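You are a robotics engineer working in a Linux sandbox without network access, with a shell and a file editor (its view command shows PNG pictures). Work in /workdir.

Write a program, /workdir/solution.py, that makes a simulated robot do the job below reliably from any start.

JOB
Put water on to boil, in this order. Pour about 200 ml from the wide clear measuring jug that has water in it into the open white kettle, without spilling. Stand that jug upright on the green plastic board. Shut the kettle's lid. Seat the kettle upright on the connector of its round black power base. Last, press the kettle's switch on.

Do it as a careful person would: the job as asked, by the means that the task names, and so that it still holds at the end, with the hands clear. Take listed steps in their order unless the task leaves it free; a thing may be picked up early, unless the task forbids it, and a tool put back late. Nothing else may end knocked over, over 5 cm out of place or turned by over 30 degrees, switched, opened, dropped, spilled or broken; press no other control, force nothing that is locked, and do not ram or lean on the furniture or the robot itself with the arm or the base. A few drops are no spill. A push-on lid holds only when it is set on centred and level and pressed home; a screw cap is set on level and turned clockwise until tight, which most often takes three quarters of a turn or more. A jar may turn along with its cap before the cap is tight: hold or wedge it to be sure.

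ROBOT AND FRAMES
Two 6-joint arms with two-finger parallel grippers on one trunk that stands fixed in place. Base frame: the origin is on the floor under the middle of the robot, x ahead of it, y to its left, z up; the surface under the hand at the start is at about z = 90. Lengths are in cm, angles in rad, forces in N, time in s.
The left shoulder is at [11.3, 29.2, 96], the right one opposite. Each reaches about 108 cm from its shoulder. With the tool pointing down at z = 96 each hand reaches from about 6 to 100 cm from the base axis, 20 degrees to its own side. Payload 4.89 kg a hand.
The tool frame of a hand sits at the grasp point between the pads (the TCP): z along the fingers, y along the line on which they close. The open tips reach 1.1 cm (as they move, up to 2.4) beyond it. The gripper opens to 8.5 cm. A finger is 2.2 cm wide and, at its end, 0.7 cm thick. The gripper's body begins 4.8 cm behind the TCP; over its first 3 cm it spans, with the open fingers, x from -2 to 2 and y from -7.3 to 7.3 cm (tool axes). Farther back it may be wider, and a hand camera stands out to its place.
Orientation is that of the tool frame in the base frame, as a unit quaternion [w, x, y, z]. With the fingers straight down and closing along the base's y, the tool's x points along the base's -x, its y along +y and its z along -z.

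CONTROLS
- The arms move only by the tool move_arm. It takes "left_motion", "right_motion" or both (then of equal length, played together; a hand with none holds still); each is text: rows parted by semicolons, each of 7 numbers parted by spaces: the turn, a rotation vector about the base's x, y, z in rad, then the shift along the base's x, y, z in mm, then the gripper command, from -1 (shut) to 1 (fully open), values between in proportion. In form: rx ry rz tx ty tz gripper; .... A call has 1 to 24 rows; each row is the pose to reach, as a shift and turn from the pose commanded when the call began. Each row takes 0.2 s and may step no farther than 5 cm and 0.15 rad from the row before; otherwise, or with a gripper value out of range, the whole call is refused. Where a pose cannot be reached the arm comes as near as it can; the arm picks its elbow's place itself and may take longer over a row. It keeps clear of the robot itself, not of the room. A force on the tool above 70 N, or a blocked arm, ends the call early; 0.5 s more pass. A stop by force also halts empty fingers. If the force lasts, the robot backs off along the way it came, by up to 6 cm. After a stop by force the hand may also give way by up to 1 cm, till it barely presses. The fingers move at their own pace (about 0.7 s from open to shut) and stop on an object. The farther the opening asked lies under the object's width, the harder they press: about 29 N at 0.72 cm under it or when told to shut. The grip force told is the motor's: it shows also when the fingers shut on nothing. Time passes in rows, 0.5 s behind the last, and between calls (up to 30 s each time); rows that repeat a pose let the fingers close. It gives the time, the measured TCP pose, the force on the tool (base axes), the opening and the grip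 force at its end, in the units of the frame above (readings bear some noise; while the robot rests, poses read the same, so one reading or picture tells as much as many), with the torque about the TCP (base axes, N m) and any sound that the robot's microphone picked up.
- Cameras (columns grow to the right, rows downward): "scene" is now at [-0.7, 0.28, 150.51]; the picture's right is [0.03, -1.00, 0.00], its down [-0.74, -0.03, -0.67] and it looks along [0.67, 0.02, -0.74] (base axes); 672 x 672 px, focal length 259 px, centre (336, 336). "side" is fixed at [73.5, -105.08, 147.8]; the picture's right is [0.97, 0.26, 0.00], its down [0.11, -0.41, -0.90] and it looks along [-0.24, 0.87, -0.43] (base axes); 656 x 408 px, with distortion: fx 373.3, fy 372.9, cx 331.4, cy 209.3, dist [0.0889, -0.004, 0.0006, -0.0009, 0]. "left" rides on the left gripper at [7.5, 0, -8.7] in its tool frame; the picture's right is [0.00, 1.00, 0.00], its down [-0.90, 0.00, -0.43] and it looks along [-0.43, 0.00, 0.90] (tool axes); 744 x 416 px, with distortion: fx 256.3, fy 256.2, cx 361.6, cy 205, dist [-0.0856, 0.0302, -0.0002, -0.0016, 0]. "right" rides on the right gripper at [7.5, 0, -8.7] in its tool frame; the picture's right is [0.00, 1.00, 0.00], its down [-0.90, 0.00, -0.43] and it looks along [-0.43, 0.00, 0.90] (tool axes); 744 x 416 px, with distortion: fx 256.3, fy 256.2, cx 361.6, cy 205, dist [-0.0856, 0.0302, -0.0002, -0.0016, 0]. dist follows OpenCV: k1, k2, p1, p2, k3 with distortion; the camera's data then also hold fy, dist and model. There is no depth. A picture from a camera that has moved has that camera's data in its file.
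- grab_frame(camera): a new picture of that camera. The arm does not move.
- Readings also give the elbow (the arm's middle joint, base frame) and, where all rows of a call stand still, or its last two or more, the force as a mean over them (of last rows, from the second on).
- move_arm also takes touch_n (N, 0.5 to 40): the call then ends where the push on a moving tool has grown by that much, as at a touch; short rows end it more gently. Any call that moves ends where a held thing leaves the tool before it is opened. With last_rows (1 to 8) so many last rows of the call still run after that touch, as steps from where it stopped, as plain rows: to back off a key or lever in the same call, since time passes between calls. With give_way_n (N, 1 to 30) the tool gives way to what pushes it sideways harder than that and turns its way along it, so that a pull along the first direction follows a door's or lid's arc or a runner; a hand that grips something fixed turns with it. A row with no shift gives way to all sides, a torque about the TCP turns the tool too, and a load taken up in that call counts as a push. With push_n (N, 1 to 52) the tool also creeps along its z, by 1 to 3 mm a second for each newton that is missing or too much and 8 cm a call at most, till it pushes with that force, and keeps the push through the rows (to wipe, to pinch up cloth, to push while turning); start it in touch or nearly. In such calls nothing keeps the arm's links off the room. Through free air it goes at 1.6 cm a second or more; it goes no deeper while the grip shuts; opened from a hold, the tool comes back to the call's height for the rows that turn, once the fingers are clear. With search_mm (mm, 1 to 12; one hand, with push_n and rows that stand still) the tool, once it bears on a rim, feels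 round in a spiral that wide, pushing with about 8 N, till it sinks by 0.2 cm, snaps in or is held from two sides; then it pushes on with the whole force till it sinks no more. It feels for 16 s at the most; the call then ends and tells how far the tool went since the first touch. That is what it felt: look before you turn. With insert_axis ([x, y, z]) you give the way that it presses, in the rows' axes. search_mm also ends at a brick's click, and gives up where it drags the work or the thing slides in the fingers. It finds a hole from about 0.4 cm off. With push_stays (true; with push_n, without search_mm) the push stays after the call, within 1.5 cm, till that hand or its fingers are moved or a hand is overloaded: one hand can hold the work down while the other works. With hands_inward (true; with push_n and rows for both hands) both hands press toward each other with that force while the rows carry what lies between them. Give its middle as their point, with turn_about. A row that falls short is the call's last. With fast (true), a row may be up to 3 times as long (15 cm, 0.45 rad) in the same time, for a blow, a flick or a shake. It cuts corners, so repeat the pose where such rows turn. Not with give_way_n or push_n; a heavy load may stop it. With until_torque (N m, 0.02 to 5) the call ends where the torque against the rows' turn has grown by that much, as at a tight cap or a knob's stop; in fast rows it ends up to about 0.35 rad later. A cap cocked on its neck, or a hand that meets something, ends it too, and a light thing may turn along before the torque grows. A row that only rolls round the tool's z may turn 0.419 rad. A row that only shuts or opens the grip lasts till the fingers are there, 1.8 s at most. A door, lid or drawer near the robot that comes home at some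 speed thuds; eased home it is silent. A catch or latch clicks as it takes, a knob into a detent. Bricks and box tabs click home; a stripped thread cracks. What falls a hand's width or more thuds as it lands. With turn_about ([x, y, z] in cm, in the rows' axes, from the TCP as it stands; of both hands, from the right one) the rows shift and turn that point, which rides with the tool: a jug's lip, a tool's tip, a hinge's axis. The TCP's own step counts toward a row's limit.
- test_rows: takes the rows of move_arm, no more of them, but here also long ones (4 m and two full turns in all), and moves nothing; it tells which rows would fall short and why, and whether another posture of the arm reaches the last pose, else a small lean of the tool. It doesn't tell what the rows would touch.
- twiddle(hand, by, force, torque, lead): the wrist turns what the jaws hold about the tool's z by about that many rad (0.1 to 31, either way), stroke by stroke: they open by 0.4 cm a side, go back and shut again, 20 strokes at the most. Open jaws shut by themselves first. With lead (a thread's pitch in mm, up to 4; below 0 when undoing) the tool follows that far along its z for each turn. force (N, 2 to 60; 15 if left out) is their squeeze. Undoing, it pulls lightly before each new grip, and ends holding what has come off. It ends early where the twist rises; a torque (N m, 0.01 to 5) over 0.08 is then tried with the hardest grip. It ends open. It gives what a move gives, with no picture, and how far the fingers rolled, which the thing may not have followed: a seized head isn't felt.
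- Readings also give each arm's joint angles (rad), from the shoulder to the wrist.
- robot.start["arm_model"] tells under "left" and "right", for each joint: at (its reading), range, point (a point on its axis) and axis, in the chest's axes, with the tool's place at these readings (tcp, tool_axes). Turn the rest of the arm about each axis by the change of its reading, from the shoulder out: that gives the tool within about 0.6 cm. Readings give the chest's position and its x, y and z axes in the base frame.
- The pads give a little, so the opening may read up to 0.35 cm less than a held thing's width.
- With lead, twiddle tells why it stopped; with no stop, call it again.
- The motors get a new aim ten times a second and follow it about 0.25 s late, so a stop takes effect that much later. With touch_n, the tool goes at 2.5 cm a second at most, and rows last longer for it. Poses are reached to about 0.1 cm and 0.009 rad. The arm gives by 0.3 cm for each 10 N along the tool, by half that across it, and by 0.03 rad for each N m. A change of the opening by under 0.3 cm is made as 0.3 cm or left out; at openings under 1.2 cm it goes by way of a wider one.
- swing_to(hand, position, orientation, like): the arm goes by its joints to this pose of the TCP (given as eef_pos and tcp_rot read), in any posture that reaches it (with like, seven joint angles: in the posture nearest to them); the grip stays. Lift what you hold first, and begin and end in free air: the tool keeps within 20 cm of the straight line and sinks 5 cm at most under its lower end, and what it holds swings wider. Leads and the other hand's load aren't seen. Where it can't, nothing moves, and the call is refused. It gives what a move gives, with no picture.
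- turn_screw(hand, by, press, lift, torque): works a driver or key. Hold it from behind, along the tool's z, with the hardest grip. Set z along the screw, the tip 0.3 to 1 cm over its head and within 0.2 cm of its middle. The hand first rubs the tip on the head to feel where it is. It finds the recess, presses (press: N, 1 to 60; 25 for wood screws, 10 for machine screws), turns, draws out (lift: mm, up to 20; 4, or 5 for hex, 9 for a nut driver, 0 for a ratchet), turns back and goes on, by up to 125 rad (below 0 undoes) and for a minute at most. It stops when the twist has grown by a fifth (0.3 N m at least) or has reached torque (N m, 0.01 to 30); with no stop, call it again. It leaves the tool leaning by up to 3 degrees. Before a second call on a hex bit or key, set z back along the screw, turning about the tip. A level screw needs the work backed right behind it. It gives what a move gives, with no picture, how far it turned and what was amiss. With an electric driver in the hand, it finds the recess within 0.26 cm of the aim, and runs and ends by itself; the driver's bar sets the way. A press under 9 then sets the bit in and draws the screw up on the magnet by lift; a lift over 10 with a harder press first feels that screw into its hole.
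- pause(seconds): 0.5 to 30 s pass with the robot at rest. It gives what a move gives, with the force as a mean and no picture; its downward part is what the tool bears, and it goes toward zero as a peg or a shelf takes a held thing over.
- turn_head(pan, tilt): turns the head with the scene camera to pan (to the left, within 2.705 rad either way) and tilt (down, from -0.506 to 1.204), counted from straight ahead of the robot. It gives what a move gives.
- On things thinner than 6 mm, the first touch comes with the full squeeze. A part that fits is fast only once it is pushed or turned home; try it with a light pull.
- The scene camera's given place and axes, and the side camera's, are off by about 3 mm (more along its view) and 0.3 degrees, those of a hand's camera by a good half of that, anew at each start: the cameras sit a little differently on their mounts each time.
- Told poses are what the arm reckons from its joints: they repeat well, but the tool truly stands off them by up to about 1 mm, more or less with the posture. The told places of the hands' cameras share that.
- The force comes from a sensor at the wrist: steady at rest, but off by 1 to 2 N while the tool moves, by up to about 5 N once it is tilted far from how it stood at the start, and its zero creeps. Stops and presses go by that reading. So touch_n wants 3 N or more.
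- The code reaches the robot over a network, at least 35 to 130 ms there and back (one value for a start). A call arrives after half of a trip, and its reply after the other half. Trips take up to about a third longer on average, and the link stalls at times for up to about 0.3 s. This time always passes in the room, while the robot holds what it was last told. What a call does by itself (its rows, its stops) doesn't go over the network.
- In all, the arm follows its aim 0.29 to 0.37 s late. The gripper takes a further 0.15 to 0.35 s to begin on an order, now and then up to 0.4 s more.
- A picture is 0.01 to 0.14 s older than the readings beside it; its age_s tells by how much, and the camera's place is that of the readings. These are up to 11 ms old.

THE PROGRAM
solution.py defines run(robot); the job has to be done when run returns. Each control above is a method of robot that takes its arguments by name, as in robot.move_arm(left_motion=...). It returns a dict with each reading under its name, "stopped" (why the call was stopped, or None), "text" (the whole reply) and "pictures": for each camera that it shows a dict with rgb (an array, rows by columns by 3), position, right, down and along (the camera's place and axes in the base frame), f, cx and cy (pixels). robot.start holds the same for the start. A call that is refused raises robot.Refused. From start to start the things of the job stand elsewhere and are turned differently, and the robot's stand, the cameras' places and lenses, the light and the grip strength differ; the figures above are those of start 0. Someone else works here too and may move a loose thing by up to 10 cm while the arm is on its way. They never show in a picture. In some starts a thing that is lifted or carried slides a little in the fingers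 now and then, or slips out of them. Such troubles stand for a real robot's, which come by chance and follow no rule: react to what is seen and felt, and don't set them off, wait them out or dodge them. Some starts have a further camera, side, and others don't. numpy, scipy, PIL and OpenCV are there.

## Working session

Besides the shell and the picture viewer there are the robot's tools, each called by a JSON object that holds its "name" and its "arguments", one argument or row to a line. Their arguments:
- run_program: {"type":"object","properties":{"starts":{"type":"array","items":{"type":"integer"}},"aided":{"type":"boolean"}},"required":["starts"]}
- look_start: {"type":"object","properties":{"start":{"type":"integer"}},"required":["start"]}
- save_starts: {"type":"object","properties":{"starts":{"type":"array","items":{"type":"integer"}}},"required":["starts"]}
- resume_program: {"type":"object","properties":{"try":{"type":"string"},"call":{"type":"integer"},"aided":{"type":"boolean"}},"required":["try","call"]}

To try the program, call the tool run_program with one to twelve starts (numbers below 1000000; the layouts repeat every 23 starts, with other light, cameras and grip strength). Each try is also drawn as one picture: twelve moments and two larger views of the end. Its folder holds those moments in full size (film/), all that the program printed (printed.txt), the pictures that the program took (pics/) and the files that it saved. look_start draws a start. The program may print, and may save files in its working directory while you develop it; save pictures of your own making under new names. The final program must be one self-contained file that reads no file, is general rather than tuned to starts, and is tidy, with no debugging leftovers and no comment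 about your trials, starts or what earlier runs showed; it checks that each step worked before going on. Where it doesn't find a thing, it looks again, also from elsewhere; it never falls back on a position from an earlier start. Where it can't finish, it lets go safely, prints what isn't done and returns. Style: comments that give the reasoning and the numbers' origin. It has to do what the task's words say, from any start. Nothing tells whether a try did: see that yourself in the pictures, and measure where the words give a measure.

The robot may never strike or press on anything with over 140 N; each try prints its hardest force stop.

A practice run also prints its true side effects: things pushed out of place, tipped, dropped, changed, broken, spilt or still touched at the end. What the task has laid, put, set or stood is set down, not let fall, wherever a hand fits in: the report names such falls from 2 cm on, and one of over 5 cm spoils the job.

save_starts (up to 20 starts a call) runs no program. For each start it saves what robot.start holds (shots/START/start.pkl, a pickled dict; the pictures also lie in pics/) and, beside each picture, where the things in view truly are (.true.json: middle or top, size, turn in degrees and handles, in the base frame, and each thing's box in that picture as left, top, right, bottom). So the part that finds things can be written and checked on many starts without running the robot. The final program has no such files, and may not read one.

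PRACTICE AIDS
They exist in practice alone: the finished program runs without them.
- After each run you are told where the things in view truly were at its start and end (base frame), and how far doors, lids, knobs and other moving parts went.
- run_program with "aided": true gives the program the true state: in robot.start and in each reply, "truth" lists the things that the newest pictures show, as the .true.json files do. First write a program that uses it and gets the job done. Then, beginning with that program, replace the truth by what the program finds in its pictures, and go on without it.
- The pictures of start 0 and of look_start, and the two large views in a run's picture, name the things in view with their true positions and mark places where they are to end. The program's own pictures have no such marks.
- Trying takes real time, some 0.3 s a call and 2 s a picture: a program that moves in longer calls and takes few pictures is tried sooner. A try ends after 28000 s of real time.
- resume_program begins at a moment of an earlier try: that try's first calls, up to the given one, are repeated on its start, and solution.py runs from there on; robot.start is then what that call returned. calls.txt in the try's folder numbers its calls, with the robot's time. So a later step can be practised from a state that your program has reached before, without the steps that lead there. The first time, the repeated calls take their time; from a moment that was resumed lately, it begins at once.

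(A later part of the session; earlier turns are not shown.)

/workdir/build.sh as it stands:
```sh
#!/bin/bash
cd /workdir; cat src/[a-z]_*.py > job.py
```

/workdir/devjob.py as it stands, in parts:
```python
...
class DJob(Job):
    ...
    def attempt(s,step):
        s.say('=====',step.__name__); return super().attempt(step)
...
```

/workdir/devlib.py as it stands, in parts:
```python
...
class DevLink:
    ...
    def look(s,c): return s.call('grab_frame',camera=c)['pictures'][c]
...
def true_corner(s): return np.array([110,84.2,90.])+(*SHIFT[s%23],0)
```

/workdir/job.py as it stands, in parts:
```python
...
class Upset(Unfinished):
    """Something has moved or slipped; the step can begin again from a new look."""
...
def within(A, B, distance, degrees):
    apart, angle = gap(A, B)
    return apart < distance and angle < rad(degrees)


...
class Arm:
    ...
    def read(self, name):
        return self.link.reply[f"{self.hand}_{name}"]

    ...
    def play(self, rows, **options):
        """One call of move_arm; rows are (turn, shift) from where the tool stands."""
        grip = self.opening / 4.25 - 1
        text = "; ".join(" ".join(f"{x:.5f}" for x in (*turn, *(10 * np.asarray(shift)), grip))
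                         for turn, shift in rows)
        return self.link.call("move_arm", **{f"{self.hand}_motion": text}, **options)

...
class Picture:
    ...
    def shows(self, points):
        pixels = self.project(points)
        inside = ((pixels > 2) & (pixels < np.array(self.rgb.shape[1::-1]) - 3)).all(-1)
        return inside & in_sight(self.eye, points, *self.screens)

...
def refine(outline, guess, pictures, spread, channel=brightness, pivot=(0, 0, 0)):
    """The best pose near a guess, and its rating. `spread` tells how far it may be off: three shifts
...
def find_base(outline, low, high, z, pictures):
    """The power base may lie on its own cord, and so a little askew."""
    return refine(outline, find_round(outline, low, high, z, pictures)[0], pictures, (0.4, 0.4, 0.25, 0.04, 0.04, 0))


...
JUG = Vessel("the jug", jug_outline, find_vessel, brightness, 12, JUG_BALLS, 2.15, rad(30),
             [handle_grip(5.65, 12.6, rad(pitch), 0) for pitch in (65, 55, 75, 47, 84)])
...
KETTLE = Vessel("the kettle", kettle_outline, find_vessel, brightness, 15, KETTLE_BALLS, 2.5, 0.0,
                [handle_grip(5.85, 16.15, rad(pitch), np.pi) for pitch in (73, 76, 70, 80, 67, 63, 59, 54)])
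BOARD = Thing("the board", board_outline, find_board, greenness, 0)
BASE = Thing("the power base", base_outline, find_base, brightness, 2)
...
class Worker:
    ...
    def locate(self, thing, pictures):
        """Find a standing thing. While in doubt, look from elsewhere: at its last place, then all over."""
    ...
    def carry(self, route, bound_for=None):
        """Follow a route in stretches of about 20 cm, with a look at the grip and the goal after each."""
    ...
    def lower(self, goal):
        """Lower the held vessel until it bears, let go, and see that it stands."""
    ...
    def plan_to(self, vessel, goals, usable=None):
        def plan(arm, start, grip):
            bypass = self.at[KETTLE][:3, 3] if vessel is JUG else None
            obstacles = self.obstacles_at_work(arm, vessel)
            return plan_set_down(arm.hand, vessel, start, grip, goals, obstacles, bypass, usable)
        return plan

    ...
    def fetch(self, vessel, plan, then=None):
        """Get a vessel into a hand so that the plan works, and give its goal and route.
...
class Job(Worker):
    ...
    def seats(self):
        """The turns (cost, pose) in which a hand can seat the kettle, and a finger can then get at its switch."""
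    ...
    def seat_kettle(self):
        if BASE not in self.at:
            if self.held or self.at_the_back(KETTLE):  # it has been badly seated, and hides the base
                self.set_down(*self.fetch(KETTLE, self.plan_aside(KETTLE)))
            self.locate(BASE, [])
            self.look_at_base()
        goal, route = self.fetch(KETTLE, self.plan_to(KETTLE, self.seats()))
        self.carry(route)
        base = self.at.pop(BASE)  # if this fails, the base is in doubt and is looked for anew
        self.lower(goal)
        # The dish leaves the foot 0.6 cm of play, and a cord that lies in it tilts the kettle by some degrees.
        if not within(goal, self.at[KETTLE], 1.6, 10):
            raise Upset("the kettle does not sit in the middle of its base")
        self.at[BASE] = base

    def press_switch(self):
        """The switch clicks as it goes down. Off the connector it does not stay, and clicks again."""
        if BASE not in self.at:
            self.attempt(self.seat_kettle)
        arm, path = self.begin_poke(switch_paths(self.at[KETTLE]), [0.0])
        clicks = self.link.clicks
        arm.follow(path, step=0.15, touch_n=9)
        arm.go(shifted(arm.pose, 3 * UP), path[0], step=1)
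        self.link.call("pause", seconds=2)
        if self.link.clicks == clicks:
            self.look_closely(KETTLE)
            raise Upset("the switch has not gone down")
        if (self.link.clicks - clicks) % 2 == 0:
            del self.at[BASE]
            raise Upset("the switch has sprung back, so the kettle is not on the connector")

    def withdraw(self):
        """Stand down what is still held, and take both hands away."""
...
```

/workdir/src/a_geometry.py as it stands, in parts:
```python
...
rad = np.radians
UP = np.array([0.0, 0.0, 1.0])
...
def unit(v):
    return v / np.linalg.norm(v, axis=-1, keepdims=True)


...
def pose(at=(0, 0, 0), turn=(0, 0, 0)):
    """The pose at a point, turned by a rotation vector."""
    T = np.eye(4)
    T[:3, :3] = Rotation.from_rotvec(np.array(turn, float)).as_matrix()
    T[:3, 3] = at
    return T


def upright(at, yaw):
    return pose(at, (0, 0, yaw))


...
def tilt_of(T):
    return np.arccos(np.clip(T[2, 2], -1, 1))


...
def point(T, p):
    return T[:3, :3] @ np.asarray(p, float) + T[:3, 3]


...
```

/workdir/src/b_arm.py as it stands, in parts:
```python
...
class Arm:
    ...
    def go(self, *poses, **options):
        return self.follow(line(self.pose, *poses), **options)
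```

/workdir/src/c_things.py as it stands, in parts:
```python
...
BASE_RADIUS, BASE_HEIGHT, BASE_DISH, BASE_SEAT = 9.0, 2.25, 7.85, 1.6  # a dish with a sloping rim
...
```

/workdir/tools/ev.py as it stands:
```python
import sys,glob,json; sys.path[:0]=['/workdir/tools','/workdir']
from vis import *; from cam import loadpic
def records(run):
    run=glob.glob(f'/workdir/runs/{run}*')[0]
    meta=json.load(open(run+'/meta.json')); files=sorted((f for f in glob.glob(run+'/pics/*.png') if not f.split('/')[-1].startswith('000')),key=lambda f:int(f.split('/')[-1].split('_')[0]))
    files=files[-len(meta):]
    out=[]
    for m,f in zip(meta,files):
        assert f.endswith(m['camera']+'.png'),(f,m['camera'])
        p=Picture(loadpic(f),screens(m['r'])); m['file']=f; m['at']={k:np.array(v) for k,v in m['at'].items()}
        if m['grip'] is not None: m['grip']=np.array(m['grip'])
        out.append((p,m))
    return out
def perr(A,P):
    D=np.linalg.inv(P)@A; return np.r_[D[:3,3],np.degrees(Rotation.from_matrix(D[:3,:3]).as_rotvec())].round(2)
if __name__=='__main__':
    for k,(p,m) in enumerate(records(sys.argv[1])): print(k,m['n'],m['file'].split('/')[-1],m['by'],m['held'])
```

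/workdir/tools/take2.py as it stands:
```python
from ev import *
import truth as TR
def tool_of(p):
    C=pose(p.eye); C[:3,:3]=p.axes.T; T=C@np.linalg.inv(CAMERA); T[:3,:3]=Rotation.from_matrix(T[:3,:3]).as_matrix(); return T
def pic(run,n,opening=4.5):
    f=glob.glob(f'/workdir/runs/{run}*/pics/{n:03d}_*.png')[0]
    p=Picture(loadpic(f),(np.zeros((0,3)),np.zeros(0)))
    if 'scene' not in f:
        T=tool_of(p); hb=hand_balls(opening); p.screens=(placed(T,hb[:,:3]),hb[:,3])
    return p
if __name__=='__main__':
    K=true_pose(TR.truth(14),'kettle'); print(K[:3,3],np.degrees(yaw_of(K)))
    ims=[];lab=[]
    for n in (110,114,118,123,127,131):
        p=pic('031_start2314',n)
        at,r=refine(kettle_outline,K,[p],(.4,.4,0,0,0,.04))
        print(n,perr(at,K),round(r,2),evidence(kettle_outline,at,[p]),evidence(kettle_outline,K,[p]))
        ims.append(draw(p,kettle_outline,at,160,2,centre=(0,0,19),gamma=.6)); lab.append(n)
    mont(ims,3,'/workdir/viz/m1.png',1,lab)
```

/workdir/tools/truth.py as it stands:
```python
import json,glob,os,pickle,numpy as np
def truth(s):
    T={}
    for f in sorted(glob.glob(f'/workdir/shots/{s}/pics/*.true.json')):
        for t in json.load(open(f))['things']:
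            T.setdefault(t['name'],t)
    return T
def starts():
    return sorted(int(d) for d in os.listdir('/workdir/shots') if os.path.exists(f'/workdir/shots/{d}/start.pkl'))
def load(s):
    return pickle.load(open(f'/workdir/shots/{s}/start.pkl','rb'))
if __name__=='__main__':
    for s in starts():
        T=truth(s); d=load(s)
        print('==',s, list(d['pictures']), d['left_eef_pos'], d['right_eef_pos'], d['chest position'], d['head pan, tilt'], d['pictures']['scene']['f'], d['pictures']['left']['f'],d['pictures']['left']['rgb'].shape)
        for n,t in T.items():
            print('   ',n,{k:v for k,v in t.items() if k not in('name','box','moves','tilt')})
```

View /workdir/viz/m1.png

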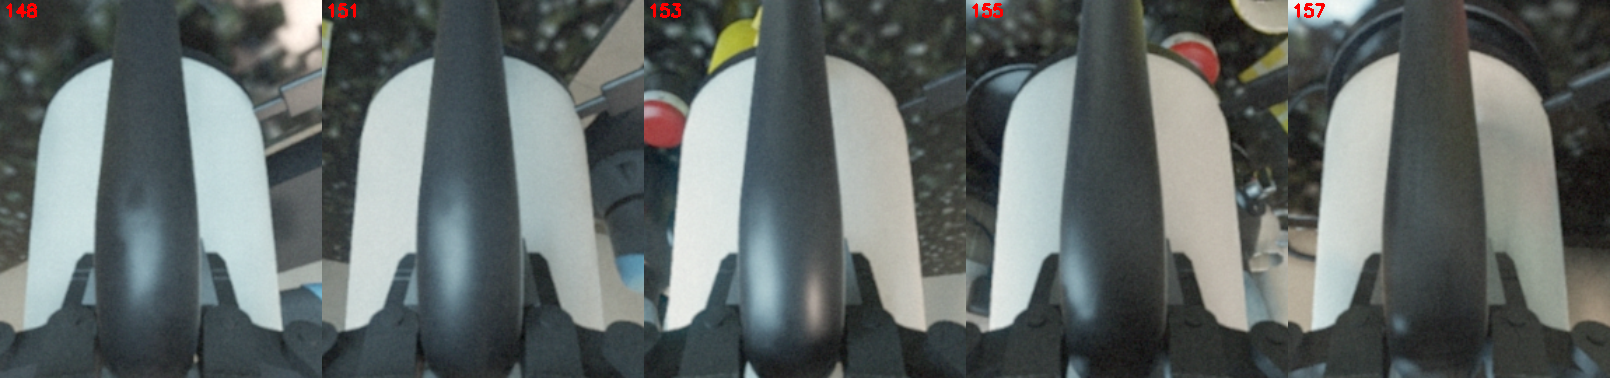

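```bash
cd /workdir/tools; cat > seat3.py <<'EOF'
"""For each run: base as seen before, kettle as seen after letting go."""
from take2 import *
import os
for d in sorted(glob.glob('/workdir/runs/03[018]_start*'))[int(sys.argv[1])::2]:
    s=int(d.split('start')[-1]); run=d.split('/')[-1]
    try: T=TR.truth(s%23 if s%23!=5 else 28)
    except Exception as e: print(s,'no truth'); continue
    B=pose((*T['kettle base']['centre'][:2],90)); c=B[:3,3]+2*UP
    ns=sorted(int(f.split('/')[-1].split('_')[0]) for f in glob.glob(d+'/pics/*_left.png'))
    P={n:pic(run,n) for n in ns[-16:]}
    near=[n for n,p in P.items() if np.linalg.norm(p.eye-c)<38 and p.shows(c[None]+3*UP)[0]]
    if len(near)<3: print(s,'few',near); continue
    bs=[(n,*find_base(base_outline,B[:2,3]-3,B[:2,3]+3,90,[P[n]])) for n in near[:2]]
    bs=[b for b in bs if b[2]>.2] or bs[:1]
    nb,base,rb=bs[-1]; n=ns[-2]; tool=tool_of(P[n])
    yaw=np.arctan2(-tool[1,2],-tool[0,2]); goal=upright(point(base,BASE_SEAT*UP),yaw)
    at,r=refine(kettle_outline,goal,[P[n]],(.4,.4,.3,.04,.04,.04))
    off=at[:3,3]-goal[:3,3]; up=at[:2,2]
    print(s,s%23,nb,n,'base err',(base[:3,3]-B[:3,3]).round(1),'t%.1f'%np.degrees(tilt_of(base)),'| off',off.round(2),'%.2f'%np.linalg.norm(off[:2]),'lean',np.degrees(up).round(1),'uphill %.2f'%(-off[:2]@unit(up)),round(r,2),flush=True)
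EOF
export OMP_NUM_THREADS=1; (python seat3.py 0 > /tmp/s0.txt 2>&1 & python seat3.py 1 > /tmp/s1.txt 2>&1; wait); sort -k2n /tmp/s0.txt /tmp/s1.txt
```

```text
2300 0 112 142 base err [ 0.1  0.  -0. ] t0.4 | off [ 0.46 -0.33  0.13] 0.57 lean [ 1.8 -3. ] uphill -0.52 0.44
2320 few []
6900 0 105 135 base err [ 0.4 -0.   0.1] t0.5 | off [-0.    0.01 -0.2 ] 0.01 lean [-0.4  0.1] uphill -0.00 0.46
2301 1 110 140 base err [ 0.  -0.   0.1] t1.1 | off [0.05 0.05 0.29] 0.07 lean [0.8 0.3] uphill -0.06 0.4
6901 1 116 146 base err [-0.   0.1 -0. ] t1.0 | off [-0.01 -0.07  0.28] 0.07 lean [1.  0.3] uphill 0.03 0.42
2302 2 125 156 base err [ 0.2  0.3 -0.1] t0.4 | off [ 0.18  0.09 -0.15] 0.20 lean [-0.1  0.3] uphill -0.05 0.35
4625 2 125 156 base err [ 0.4 -0.   0.1] t0.9 | off [ 0.08 -0.14  0.1 ] 0.16 lean [0.2 0.5] uphill 0.11 0.37
6902 2 130 161 base err [-0.1 -0.1  0.2] t0.3 | off [ 0.21 -0.12 -0.25] 0.24 lean [-0.3  0.3] uphill 0.23 0.35
2303 3 105 138 base err [ 0.1  0.3 -0.2] t1.2 | off [0.22 0.11 0.78] 0.25 lean [-3.9  1.3] uphill 0.17 0.34
6903 3 145 179 base err [ 0.5 -0.  -0. ] t1.1 | off [0.22 0.21 0.68] 0.30 lean [-3.5  1.1] uphill 0.14 0.32
2304 4 112 142 base err [ 0.   0.1 -0.2] t0.8 | off [-0.09 -0.06  0.17] 0.11 lean [1.1 0.1] uphill 0.10 0.41
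4627 4 177 183 base err [-1.   0.5  0.1] t0.5 | off [ 0.73 -0.4   0.01] 0.83 lean [1.5 0. ] uphill -0.72 0.36
6904 4 107 137 base err [-0.1 -0.3  0.4] t1.8 | off [ 0.1  -0.05  0.31] 0.11 lean [ 1.1 -0.2] uphill -0.11 0.38
2305 5 131 159 base err [-0.  -0.4  0.2] t0.5 | off [ 0.11 -0.12 -0.06] 0.17 lean [-0.3 -0.1] uphill 0.07 0.48
6905 5 136 163 base err [-0.1 -0.3  0. ] t0.1 | off [ 0.89 -0.11  0.45] 0.90 lean [-1.9  0.1] uphill 0.90 0.46
2306 6 111 140 base err [ 0.1 -0.3 -0.1] t0.7 | off [-0.17  0.01  0.21] 0.17 lean [1.  0.1] uphill 0.16 0.33
6906 6 192 198 base err [ 1.6 -0.1  0.2] t2.9 | off [-1.44 -0.05 -0.2 ] 1.44 lean [-0.7 -0.1] uphill -1.43 0.33
2309 9 121 150 base err [-0.  0. -0.] t0.9 | off [-0.   -0.06  0.12] 0.06 lean [0.1 0.2] uphill 0.05 0.37
6909 9 143 175 base err [-0.1 -0.2 -0.1] t0.3 | off [ 0.03 -0.15 -0.12] 0.15 lean [-0.6  0.4] uphill 0.11 0.4
2310 10 132 161 base err [ 0.1 -0.1 -0.1] t0.7 | off [-0.17  0.03  0.14] 0.17 lean [1.  0.3] uphill 0.16 0.42
2311 11 108 137 base err [ 0.  -0.2  0. ] t0.8 | off [-0.03  0.03  0.85] 0.04 lean [-5.4  3.5] uphill -0.04 0.36
2313 13 135 162 base err [0.1 0.1 0.3] t2.2 | off [ 0.18 -1.09  0.26] 1.11 lean [ 1.8 -5. ] uphill -1.09 0.33
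2314 14 226 232 base err [2.6 0.1 0.3] t2.9 | off [-1.93 -0.16  0.34] 1.93 lean [-3.  -0.1] uphill -1.93 0.27
6914 14 158 163 base err [-0.1 -0.1 -0.3] t3.0 | off [ 0.3  -0.03  0.55] 0.30 lean [-0.4  0. ] uphill 0.30 0.43
2315 15 190 232 base err [-0.3  0.1 -0.3] t1.0 | off [-0.18 -0.03  0.05] 0.18 lean [ 1.6 -0.1] uphill 0.17 0.41
4638 15 229 236 base err [-0.1 -0.1 -0.1] t2.1 | off [-0.07  0.14 -0.09] 0.16 lean [-0.4  0.1] uphill -0.09 0.42
2316 16 141 169 base err [ 0.2 -0.   0.3] t3.7 | off [ 0.04 -0.37  0.23] 0.37 lean [-0.8 -1. ] uphill -0.27 0.41
2317 17 128 156 base err [ 0.3  0.3 -0.1] t1.2 | off [-0.06 -0.08  0.44] 0.10 lean [0.6 0.4] uphill 0.10 0.41
2318 18 164 169 base err [3.3 0.3 0.5] t3.9 | off [-0.51 -0.49 -0.28] 0.71 lean [-3.6  2.1] uphill -0.18 0.15
2319 19 110 157 base err [-0.6 -0.1  0.2] t1.2 | off [-0.32  0.11  0.14] 0.34 lean [ 1.3 -0.2] uphill 0.33 0.34
6919 19 112 145 base err [ 0.2 -0.2 -0.1] t0.8 | off [ 0.14 -0.11  0.13] 0.17 lean [ 1.5 -0. ] uphill -0.14 0.36
6920 20 123 155 base err [ 0.1 -0.2  0.2] t0.5 | off [ 0.07 -0.12 -0.11] 0.14 lean [-0.2  0.2] uphill 0.14 0.47
2321 21 129 160 base err [-0.   0.1 -0. ] t1.1 | off [0.08 0.03 0.1 ] 0.08 lean [-0.3  0.1] uphill 0.07 0.44
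4644 21 133 163 base err [-0.2  0.2 -0.1] t0.9 | off [-0.18 -0.11 -0.03] 0.22 lean [0.1 0.4] uphill 0.16 0.46
2322 22 134 164 base err [-0.2 -0.2 -0.3] t0.6 | off [-0.06  0.06  0.2 ] 0.09 lean [ 0.9 -0.1] uphill 0.07 0.41
6922 22 120 150 base err [ 0.1 -0.  -0.2] t1.0 | off [-0.23 -0.04  0.29] 0.23 lean [ 1.3 -0. ] uphill 0.22 0.42
```

```bash
cd /workdir && cp -r src src_038 && cp job.py solution_038.py && python - <<'EOF'
import re
p='src/h_steps.py'; s=open(p).read()
old=s[s.index("        goal, route = self.fetch(KETTLE, self.plan_to(KETTLE, self.seats()))"):s.index("    def press_switch")]
new='''        seats = self.seats()
        for _ in range(2):
            goal, route = self.fetch(KETTLE, self.plan_to(KETTLE, seats))
            self.carry(route)
            base = self.at.pop(BASE)  # if this fails, the base is in doubt and is looked for anew
            self.lower(goal)
            # A cord that lies in the dish tilts the kettle by some degrees, and may shift it downhill.
            if not within(goal, self.at[KETTLE], 1.6, 10):
                raise Upset("the kettle does not sit in the middle of its base")
            self.at[BASE] = base
            # The dish leaves 0.6 cm of play. A foot that is farther off, and uphill, rests on the rim.
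            if (goal - self.at[KETTLE])[:2, 3] @ unit(self.at[KETTLE][:2, 2]) < 0.6:
                break

'''
open(p,'w').write(s.replace(old,new))
EOF
./build.sh; diff job.py solution_038.py; sed -n 60,120p devjob.py; sed -n 136,146p runs/038_start6905/calls.txt
```

```text
1642,1654c1642,1649
<         seats = self.seats()
<         for _ in range(2):
<             goal, route = self.fetch(KETTLE, self.plan_to(KETTLE, seats))
<             self.carry(route)
<             base = self.at.pop(BASE)  # if this fails, the base is in doubt and is looked for anew
<             self.lower(goal)
<             # A cord that lies in the dish tilts the kettle by some degrees, and may shift it downhill.
<             if not within(goal, self.at[KETTLE], 1.6, 10):
<                 raise Upset("the kettle does not sit in the middle of its base")
<             self.at[BASE] = base
<             # The dish leaves 0.6 cm of play. A foot that is farther off, and uphill, rests on the rim.
<             if (goal - self.at[KETTLE])[:2, 3] @ unit(self.at[KETTLE][:2, 2]) < 0.6:
<                 break
---
>         goal, route = self.fetch(KETTLE, self.plan_to(KETTLE, self.seats()))
>         self.carry(route)
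>         base = self.at.pop(BASE)  # if this fails, the base is in doubt and is looked for anew
>         self.lower(goal)
>         # The dish leaves the foot 0.6 cm of play, and a cord that lies in it tilts the kettle by some degrees.
>         if not within(goal, self.at[KETTLE], 1.6, 10):
>             raise Upset("the kettle does not sit in the middle of its base")
>         self.at[BASE] = base
        super().let_go(arm)
    def begin_poke(s,*a):
        arm,path=super().begin_poke(*a); s.say('poke',arm.hand,'z',path[0][:3,2],'x',path[0][:3,0]); return arm,path
    def attempt(s,step):
        s.say('=====',step.__name__); return super().attempt(step)
    def look_from(s,arm,*a):
        r=super().look_from(arm,*a)
        if not r: s.say('NO VIEW',arm.hand,callers()[-2:])
        return r
def run(robot):
    J.Job=DJob; t=time.process_time(); w=time.time(); out=sys.stdout; sys.stdout=open('log.txt','w',1)
    try: J.run(robot)
    except Exception: traceback.print_exc(file=sys.stdout)
    sys.stdout.close(); sys.stdout=out
    for l in open('log.txt'):
        if l.startswith(('Going','Not','The ','Poured','Traceback','  File')) or any(k in l for k in ('FELL','blocked','ODD','above 70')): print(l.rstrip()[:170])
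    print('cpu',round(time.process_time()-t),'wall',round(time.time()-w))
def restore(robot,run,n):
    import glob
    run=glob.glob(f'/workdir/runs/{run}*')[0]; s=int(run.split('start')[-1]); m=[m for m in json.load(open(run+'/meta.json')) if m['n']<=n][-1]
    j=DJob(robot); j.link.T={**m['T'],**j.link.T}; V={v.name:v for v in NAMES}
    j.at={V[k]:np.array(a) for k,a in m['at'].items()}; j.lid_angle=m['lid']; j.corner=np.array(m['corner'])
    j.filled,j.water=m['water']; j.link.n=n
    if m['held']:
        j.held=V[m['held']]; j.holder=getattr(j,m['holder']); j.grip=j.taken=np.array(m['grip']); j.holder.opening=0
    return j
136 363.3 s move_arm
137 363.3 s grab_frame
138 365.8 s move_arm
139 370.0 s move_arm
140 372.1 s move_arm
141 374.6 s move_arm
142 374.7 s grab_frame
143 378.8 s move_arm
144 382.4 s move_arm
145 382.4 s grab_frame
146 388.8 s move_arm
```

```bash
cd /workdir && cat > solution.py <<'EOF'
import sys; sys.path.insert(0,'/workdir'); sys.path.insert(0,'/workdir/tools')
from devjob import *
def run(robot):
    j=DJob(robot); j.link.n=142; j.lid_angle=0.
    j.corner=np.array(CORNER)
    j.at={JUG:upright((46.8,-46,91.1),rad(76)),BOARD:upright((46.1,-46.1,91.1),rad(-92)),BASE:pose((98.82,15.47,90.04)),KETTLE:upright((98.82,15.47,91.64),rad(-170))}
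    goal=j.at[KETTLE]
    j.locate(KETTLE,[j.look('left')])
    print('uphill',(goal-j.at[KETTLE])[:2,3]@unit(j.at[KETTLE][:2,2]))
    j.attempt(j.seat_kettle)
    print('uphill',(goal-j.at[KETTLE])[:2,3]@unit(j.at[KETTLE][:2,2]))
    j.attempt(j.press_switch); j.withdraw()
EOF
cd tools; C=$(python -c "
import sys; sys.path[:0]=['/workdir/tools','/workdir']
from devlib import *
print([float(round(x,1)) for x in true_corner(28)])"); echo $C; sed -i "s/CORNER/$C/" ../solution.py
```

```text
[110.0, 79.2, 90.0]
```

{"name": "resume_program", "arguments": {
  "try": "038_start6905",
  "call": 142,
  "aided": true
}}

```text
start 6905: the program ran to its end; ended at 441 s after 26 calls; force stops 0; side effects: none; picture: runs/039_start6905/film.png
truly, at the start (base frame, cm): measuring jug middle [41.0, -15.0, 97.2], turned 171.0 degrees; kettle middle [46.5, 23.5, 99.8], turned -37.0 degrees; plastic board middle [46.1, -46.1, 90.5], turned -92.0 degrees; kettle lid middle [48.3, 22.2, 115.6], turned to 82.0 degrees (shut 0.0, open 82.0); kettle base middle [98.9, 15.8, 91.1], turned 173.0 degrees; kettle switch middle [42.7, 14.3, 92.2], turned to 0.0 degrees (shut 0.0, open 14.0)
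truly, at the end (base frame, cm): measuring jug middle [46.2, -44.5, 98.3], turned 76.0 degrees; kettle middle [96.1, 14.1, 101.4], turned -150.0 degrees; plastic board middle [46.1, -46.1, 90.5], turned -92.0 degrees; kettle lid middle [98.6, 15.4, 111.5], turned to -0.0 degrees (shut 0.0, open 82.0); kettle base middle [98.9, 15.8, 91.1], turned 174.0 degrees; kettle switch middle [89.3, 21.1, 92.9], turned to 14.0 degrees (shut 0.0, open 14.0)
truly, parts that move: kettle lid turns from 0 (shut) to 82 (open) degrees: 82 at the start, -0 to 82 on the way, -0 at the end; kettle switch turns from 0 (shut) to 14 (open) degrees: 0 at the start, 0 to 14 on the way, 14 at the end; top drawer slides from 0 (shut) to 420 (open) mm: 0 at the start, 0 to 0 on the way, 0 at the end; dial turns from 0 (shut) to 355 (open) degrees: 0 at the start, 0 to 0 on the way, 0 at the end; blender speed dial turns from 0 (shut) to 120 (open) degrees: 0 at the start, 0 to 0 on the way, 0 at the end; kitchen scale tare button slides from 0 (shut) to 2 (open) mm: -0 at the start, -0 to -0 on the way, -0 at the end; second drawer slides from 0 (shut) to 420 (open) mm: 0 at the start, 0 to 0 on the way, 0 at the end
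[143] t=374.7   spot kettle locate 1 [99.7 15.4 92. ] y-170 t1.5 err [0.42 0.33 0.01] [ 0.4 -2.2 -0.3] ev 35
uphill 0.8907399570669652
[143] t=374.7 ===== seat_kettle
[143] t=374.7 NO VIEW left ['fetch', 'look_closely']
[143] t=374.7 NO VIEW right ['fetch', 'look_closely']
[143] t=374.7 NO VIEW left ['fetch', 'look_closely']
[143] t=374.7 NO VIEW right ['fetch', 'look_closely']
[144] t=374.7   spot kettle look_closely/locate 1 [100.1  16.1  92.5] y-170 t0.9 err [-0.12 -0.37  0.44] [ 0.2 -2.8  0.1] ev 37
[144] t=374.7 take left the kettle 59 cam -1.0
[147] t=384.2   spot kettle take/locate 1 [99.9 15.4 92. ] y-170 t3.7 err [ 0.18  0.35 -0.03] [ 0.7 -0.1 -0.2] ev 37
[153] t=396.1   hold [100.   15.1  94.8] y-171 t3.6 err [ 0.14  0.4  -0.07] [ 1.2 -0.2 -0.3] grip [ 8.07 16.14] 59.2 2.35
[153] t=396.1 carry to None [98.82 15.47 94.64] -150 route 7 z 95.0
[155] t=399.2   hold [98.7 15.5 94.6] y-150 t0.2 err [-0.16  0.18  0.09] [-0.1  1.2 -0.3] grip [ 8.07 16.14] 58.8 2.35
   [157] t=407.0 stopped in row 19 (left hand): the force on the tool changed by as muc [] [91.75, 11.51, 107.67] [-1.6, -0.9, -7.4]
[157] t=407.0 let go [99.  15.5 91.6] y-150 t0.7 err [-0.08  0.29  0.02] [ 0.3  0.6 -0.3] [-1.6, -0.9, -7.4]
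[160] t=412.5   spot kettle lower/locate 1 [98.7 15.3 91.5] y-150 t0.3 err [ 0.22  0.33 -0.08] [ 0.2 -0.2 -0.4] ev 44
uphill 0.19779752730742012
[160] t=412.5 ===== press_switch
[163] t=420.2   spot kettle press_switch/begin_poke 1 [98.6 15.5 91.5] y-149 t1.3 err [ 0.26  0.05 -0.07] [-0.7 -1.1  0.2] ev 21
[163] t=420.2 poke left z [ 0.3  -0.17 -0.94] x [-0.93 -0.28 -0.24]
   [165] t=431.5 stopped in row 21 (left hand): the force on the tool changed by as muc ['heard: click'] [89.19, 21.07, 95.64] [-1.0, -1.5, 1.4]
```

```bash
cd /workdir && cp job.py solution.py && cp job.py solution_040.py && python -m pyflakes solution.py 2>&1 | head; python -c "import ast;ast.parse(open('solution.py').read())"; awk 'length>120' solution.py | wc -l; grep -nE "open\(|devjob|truth|pickle|sys\." solution.py
```

```text
python3.13: No module named pyflakes
0
```

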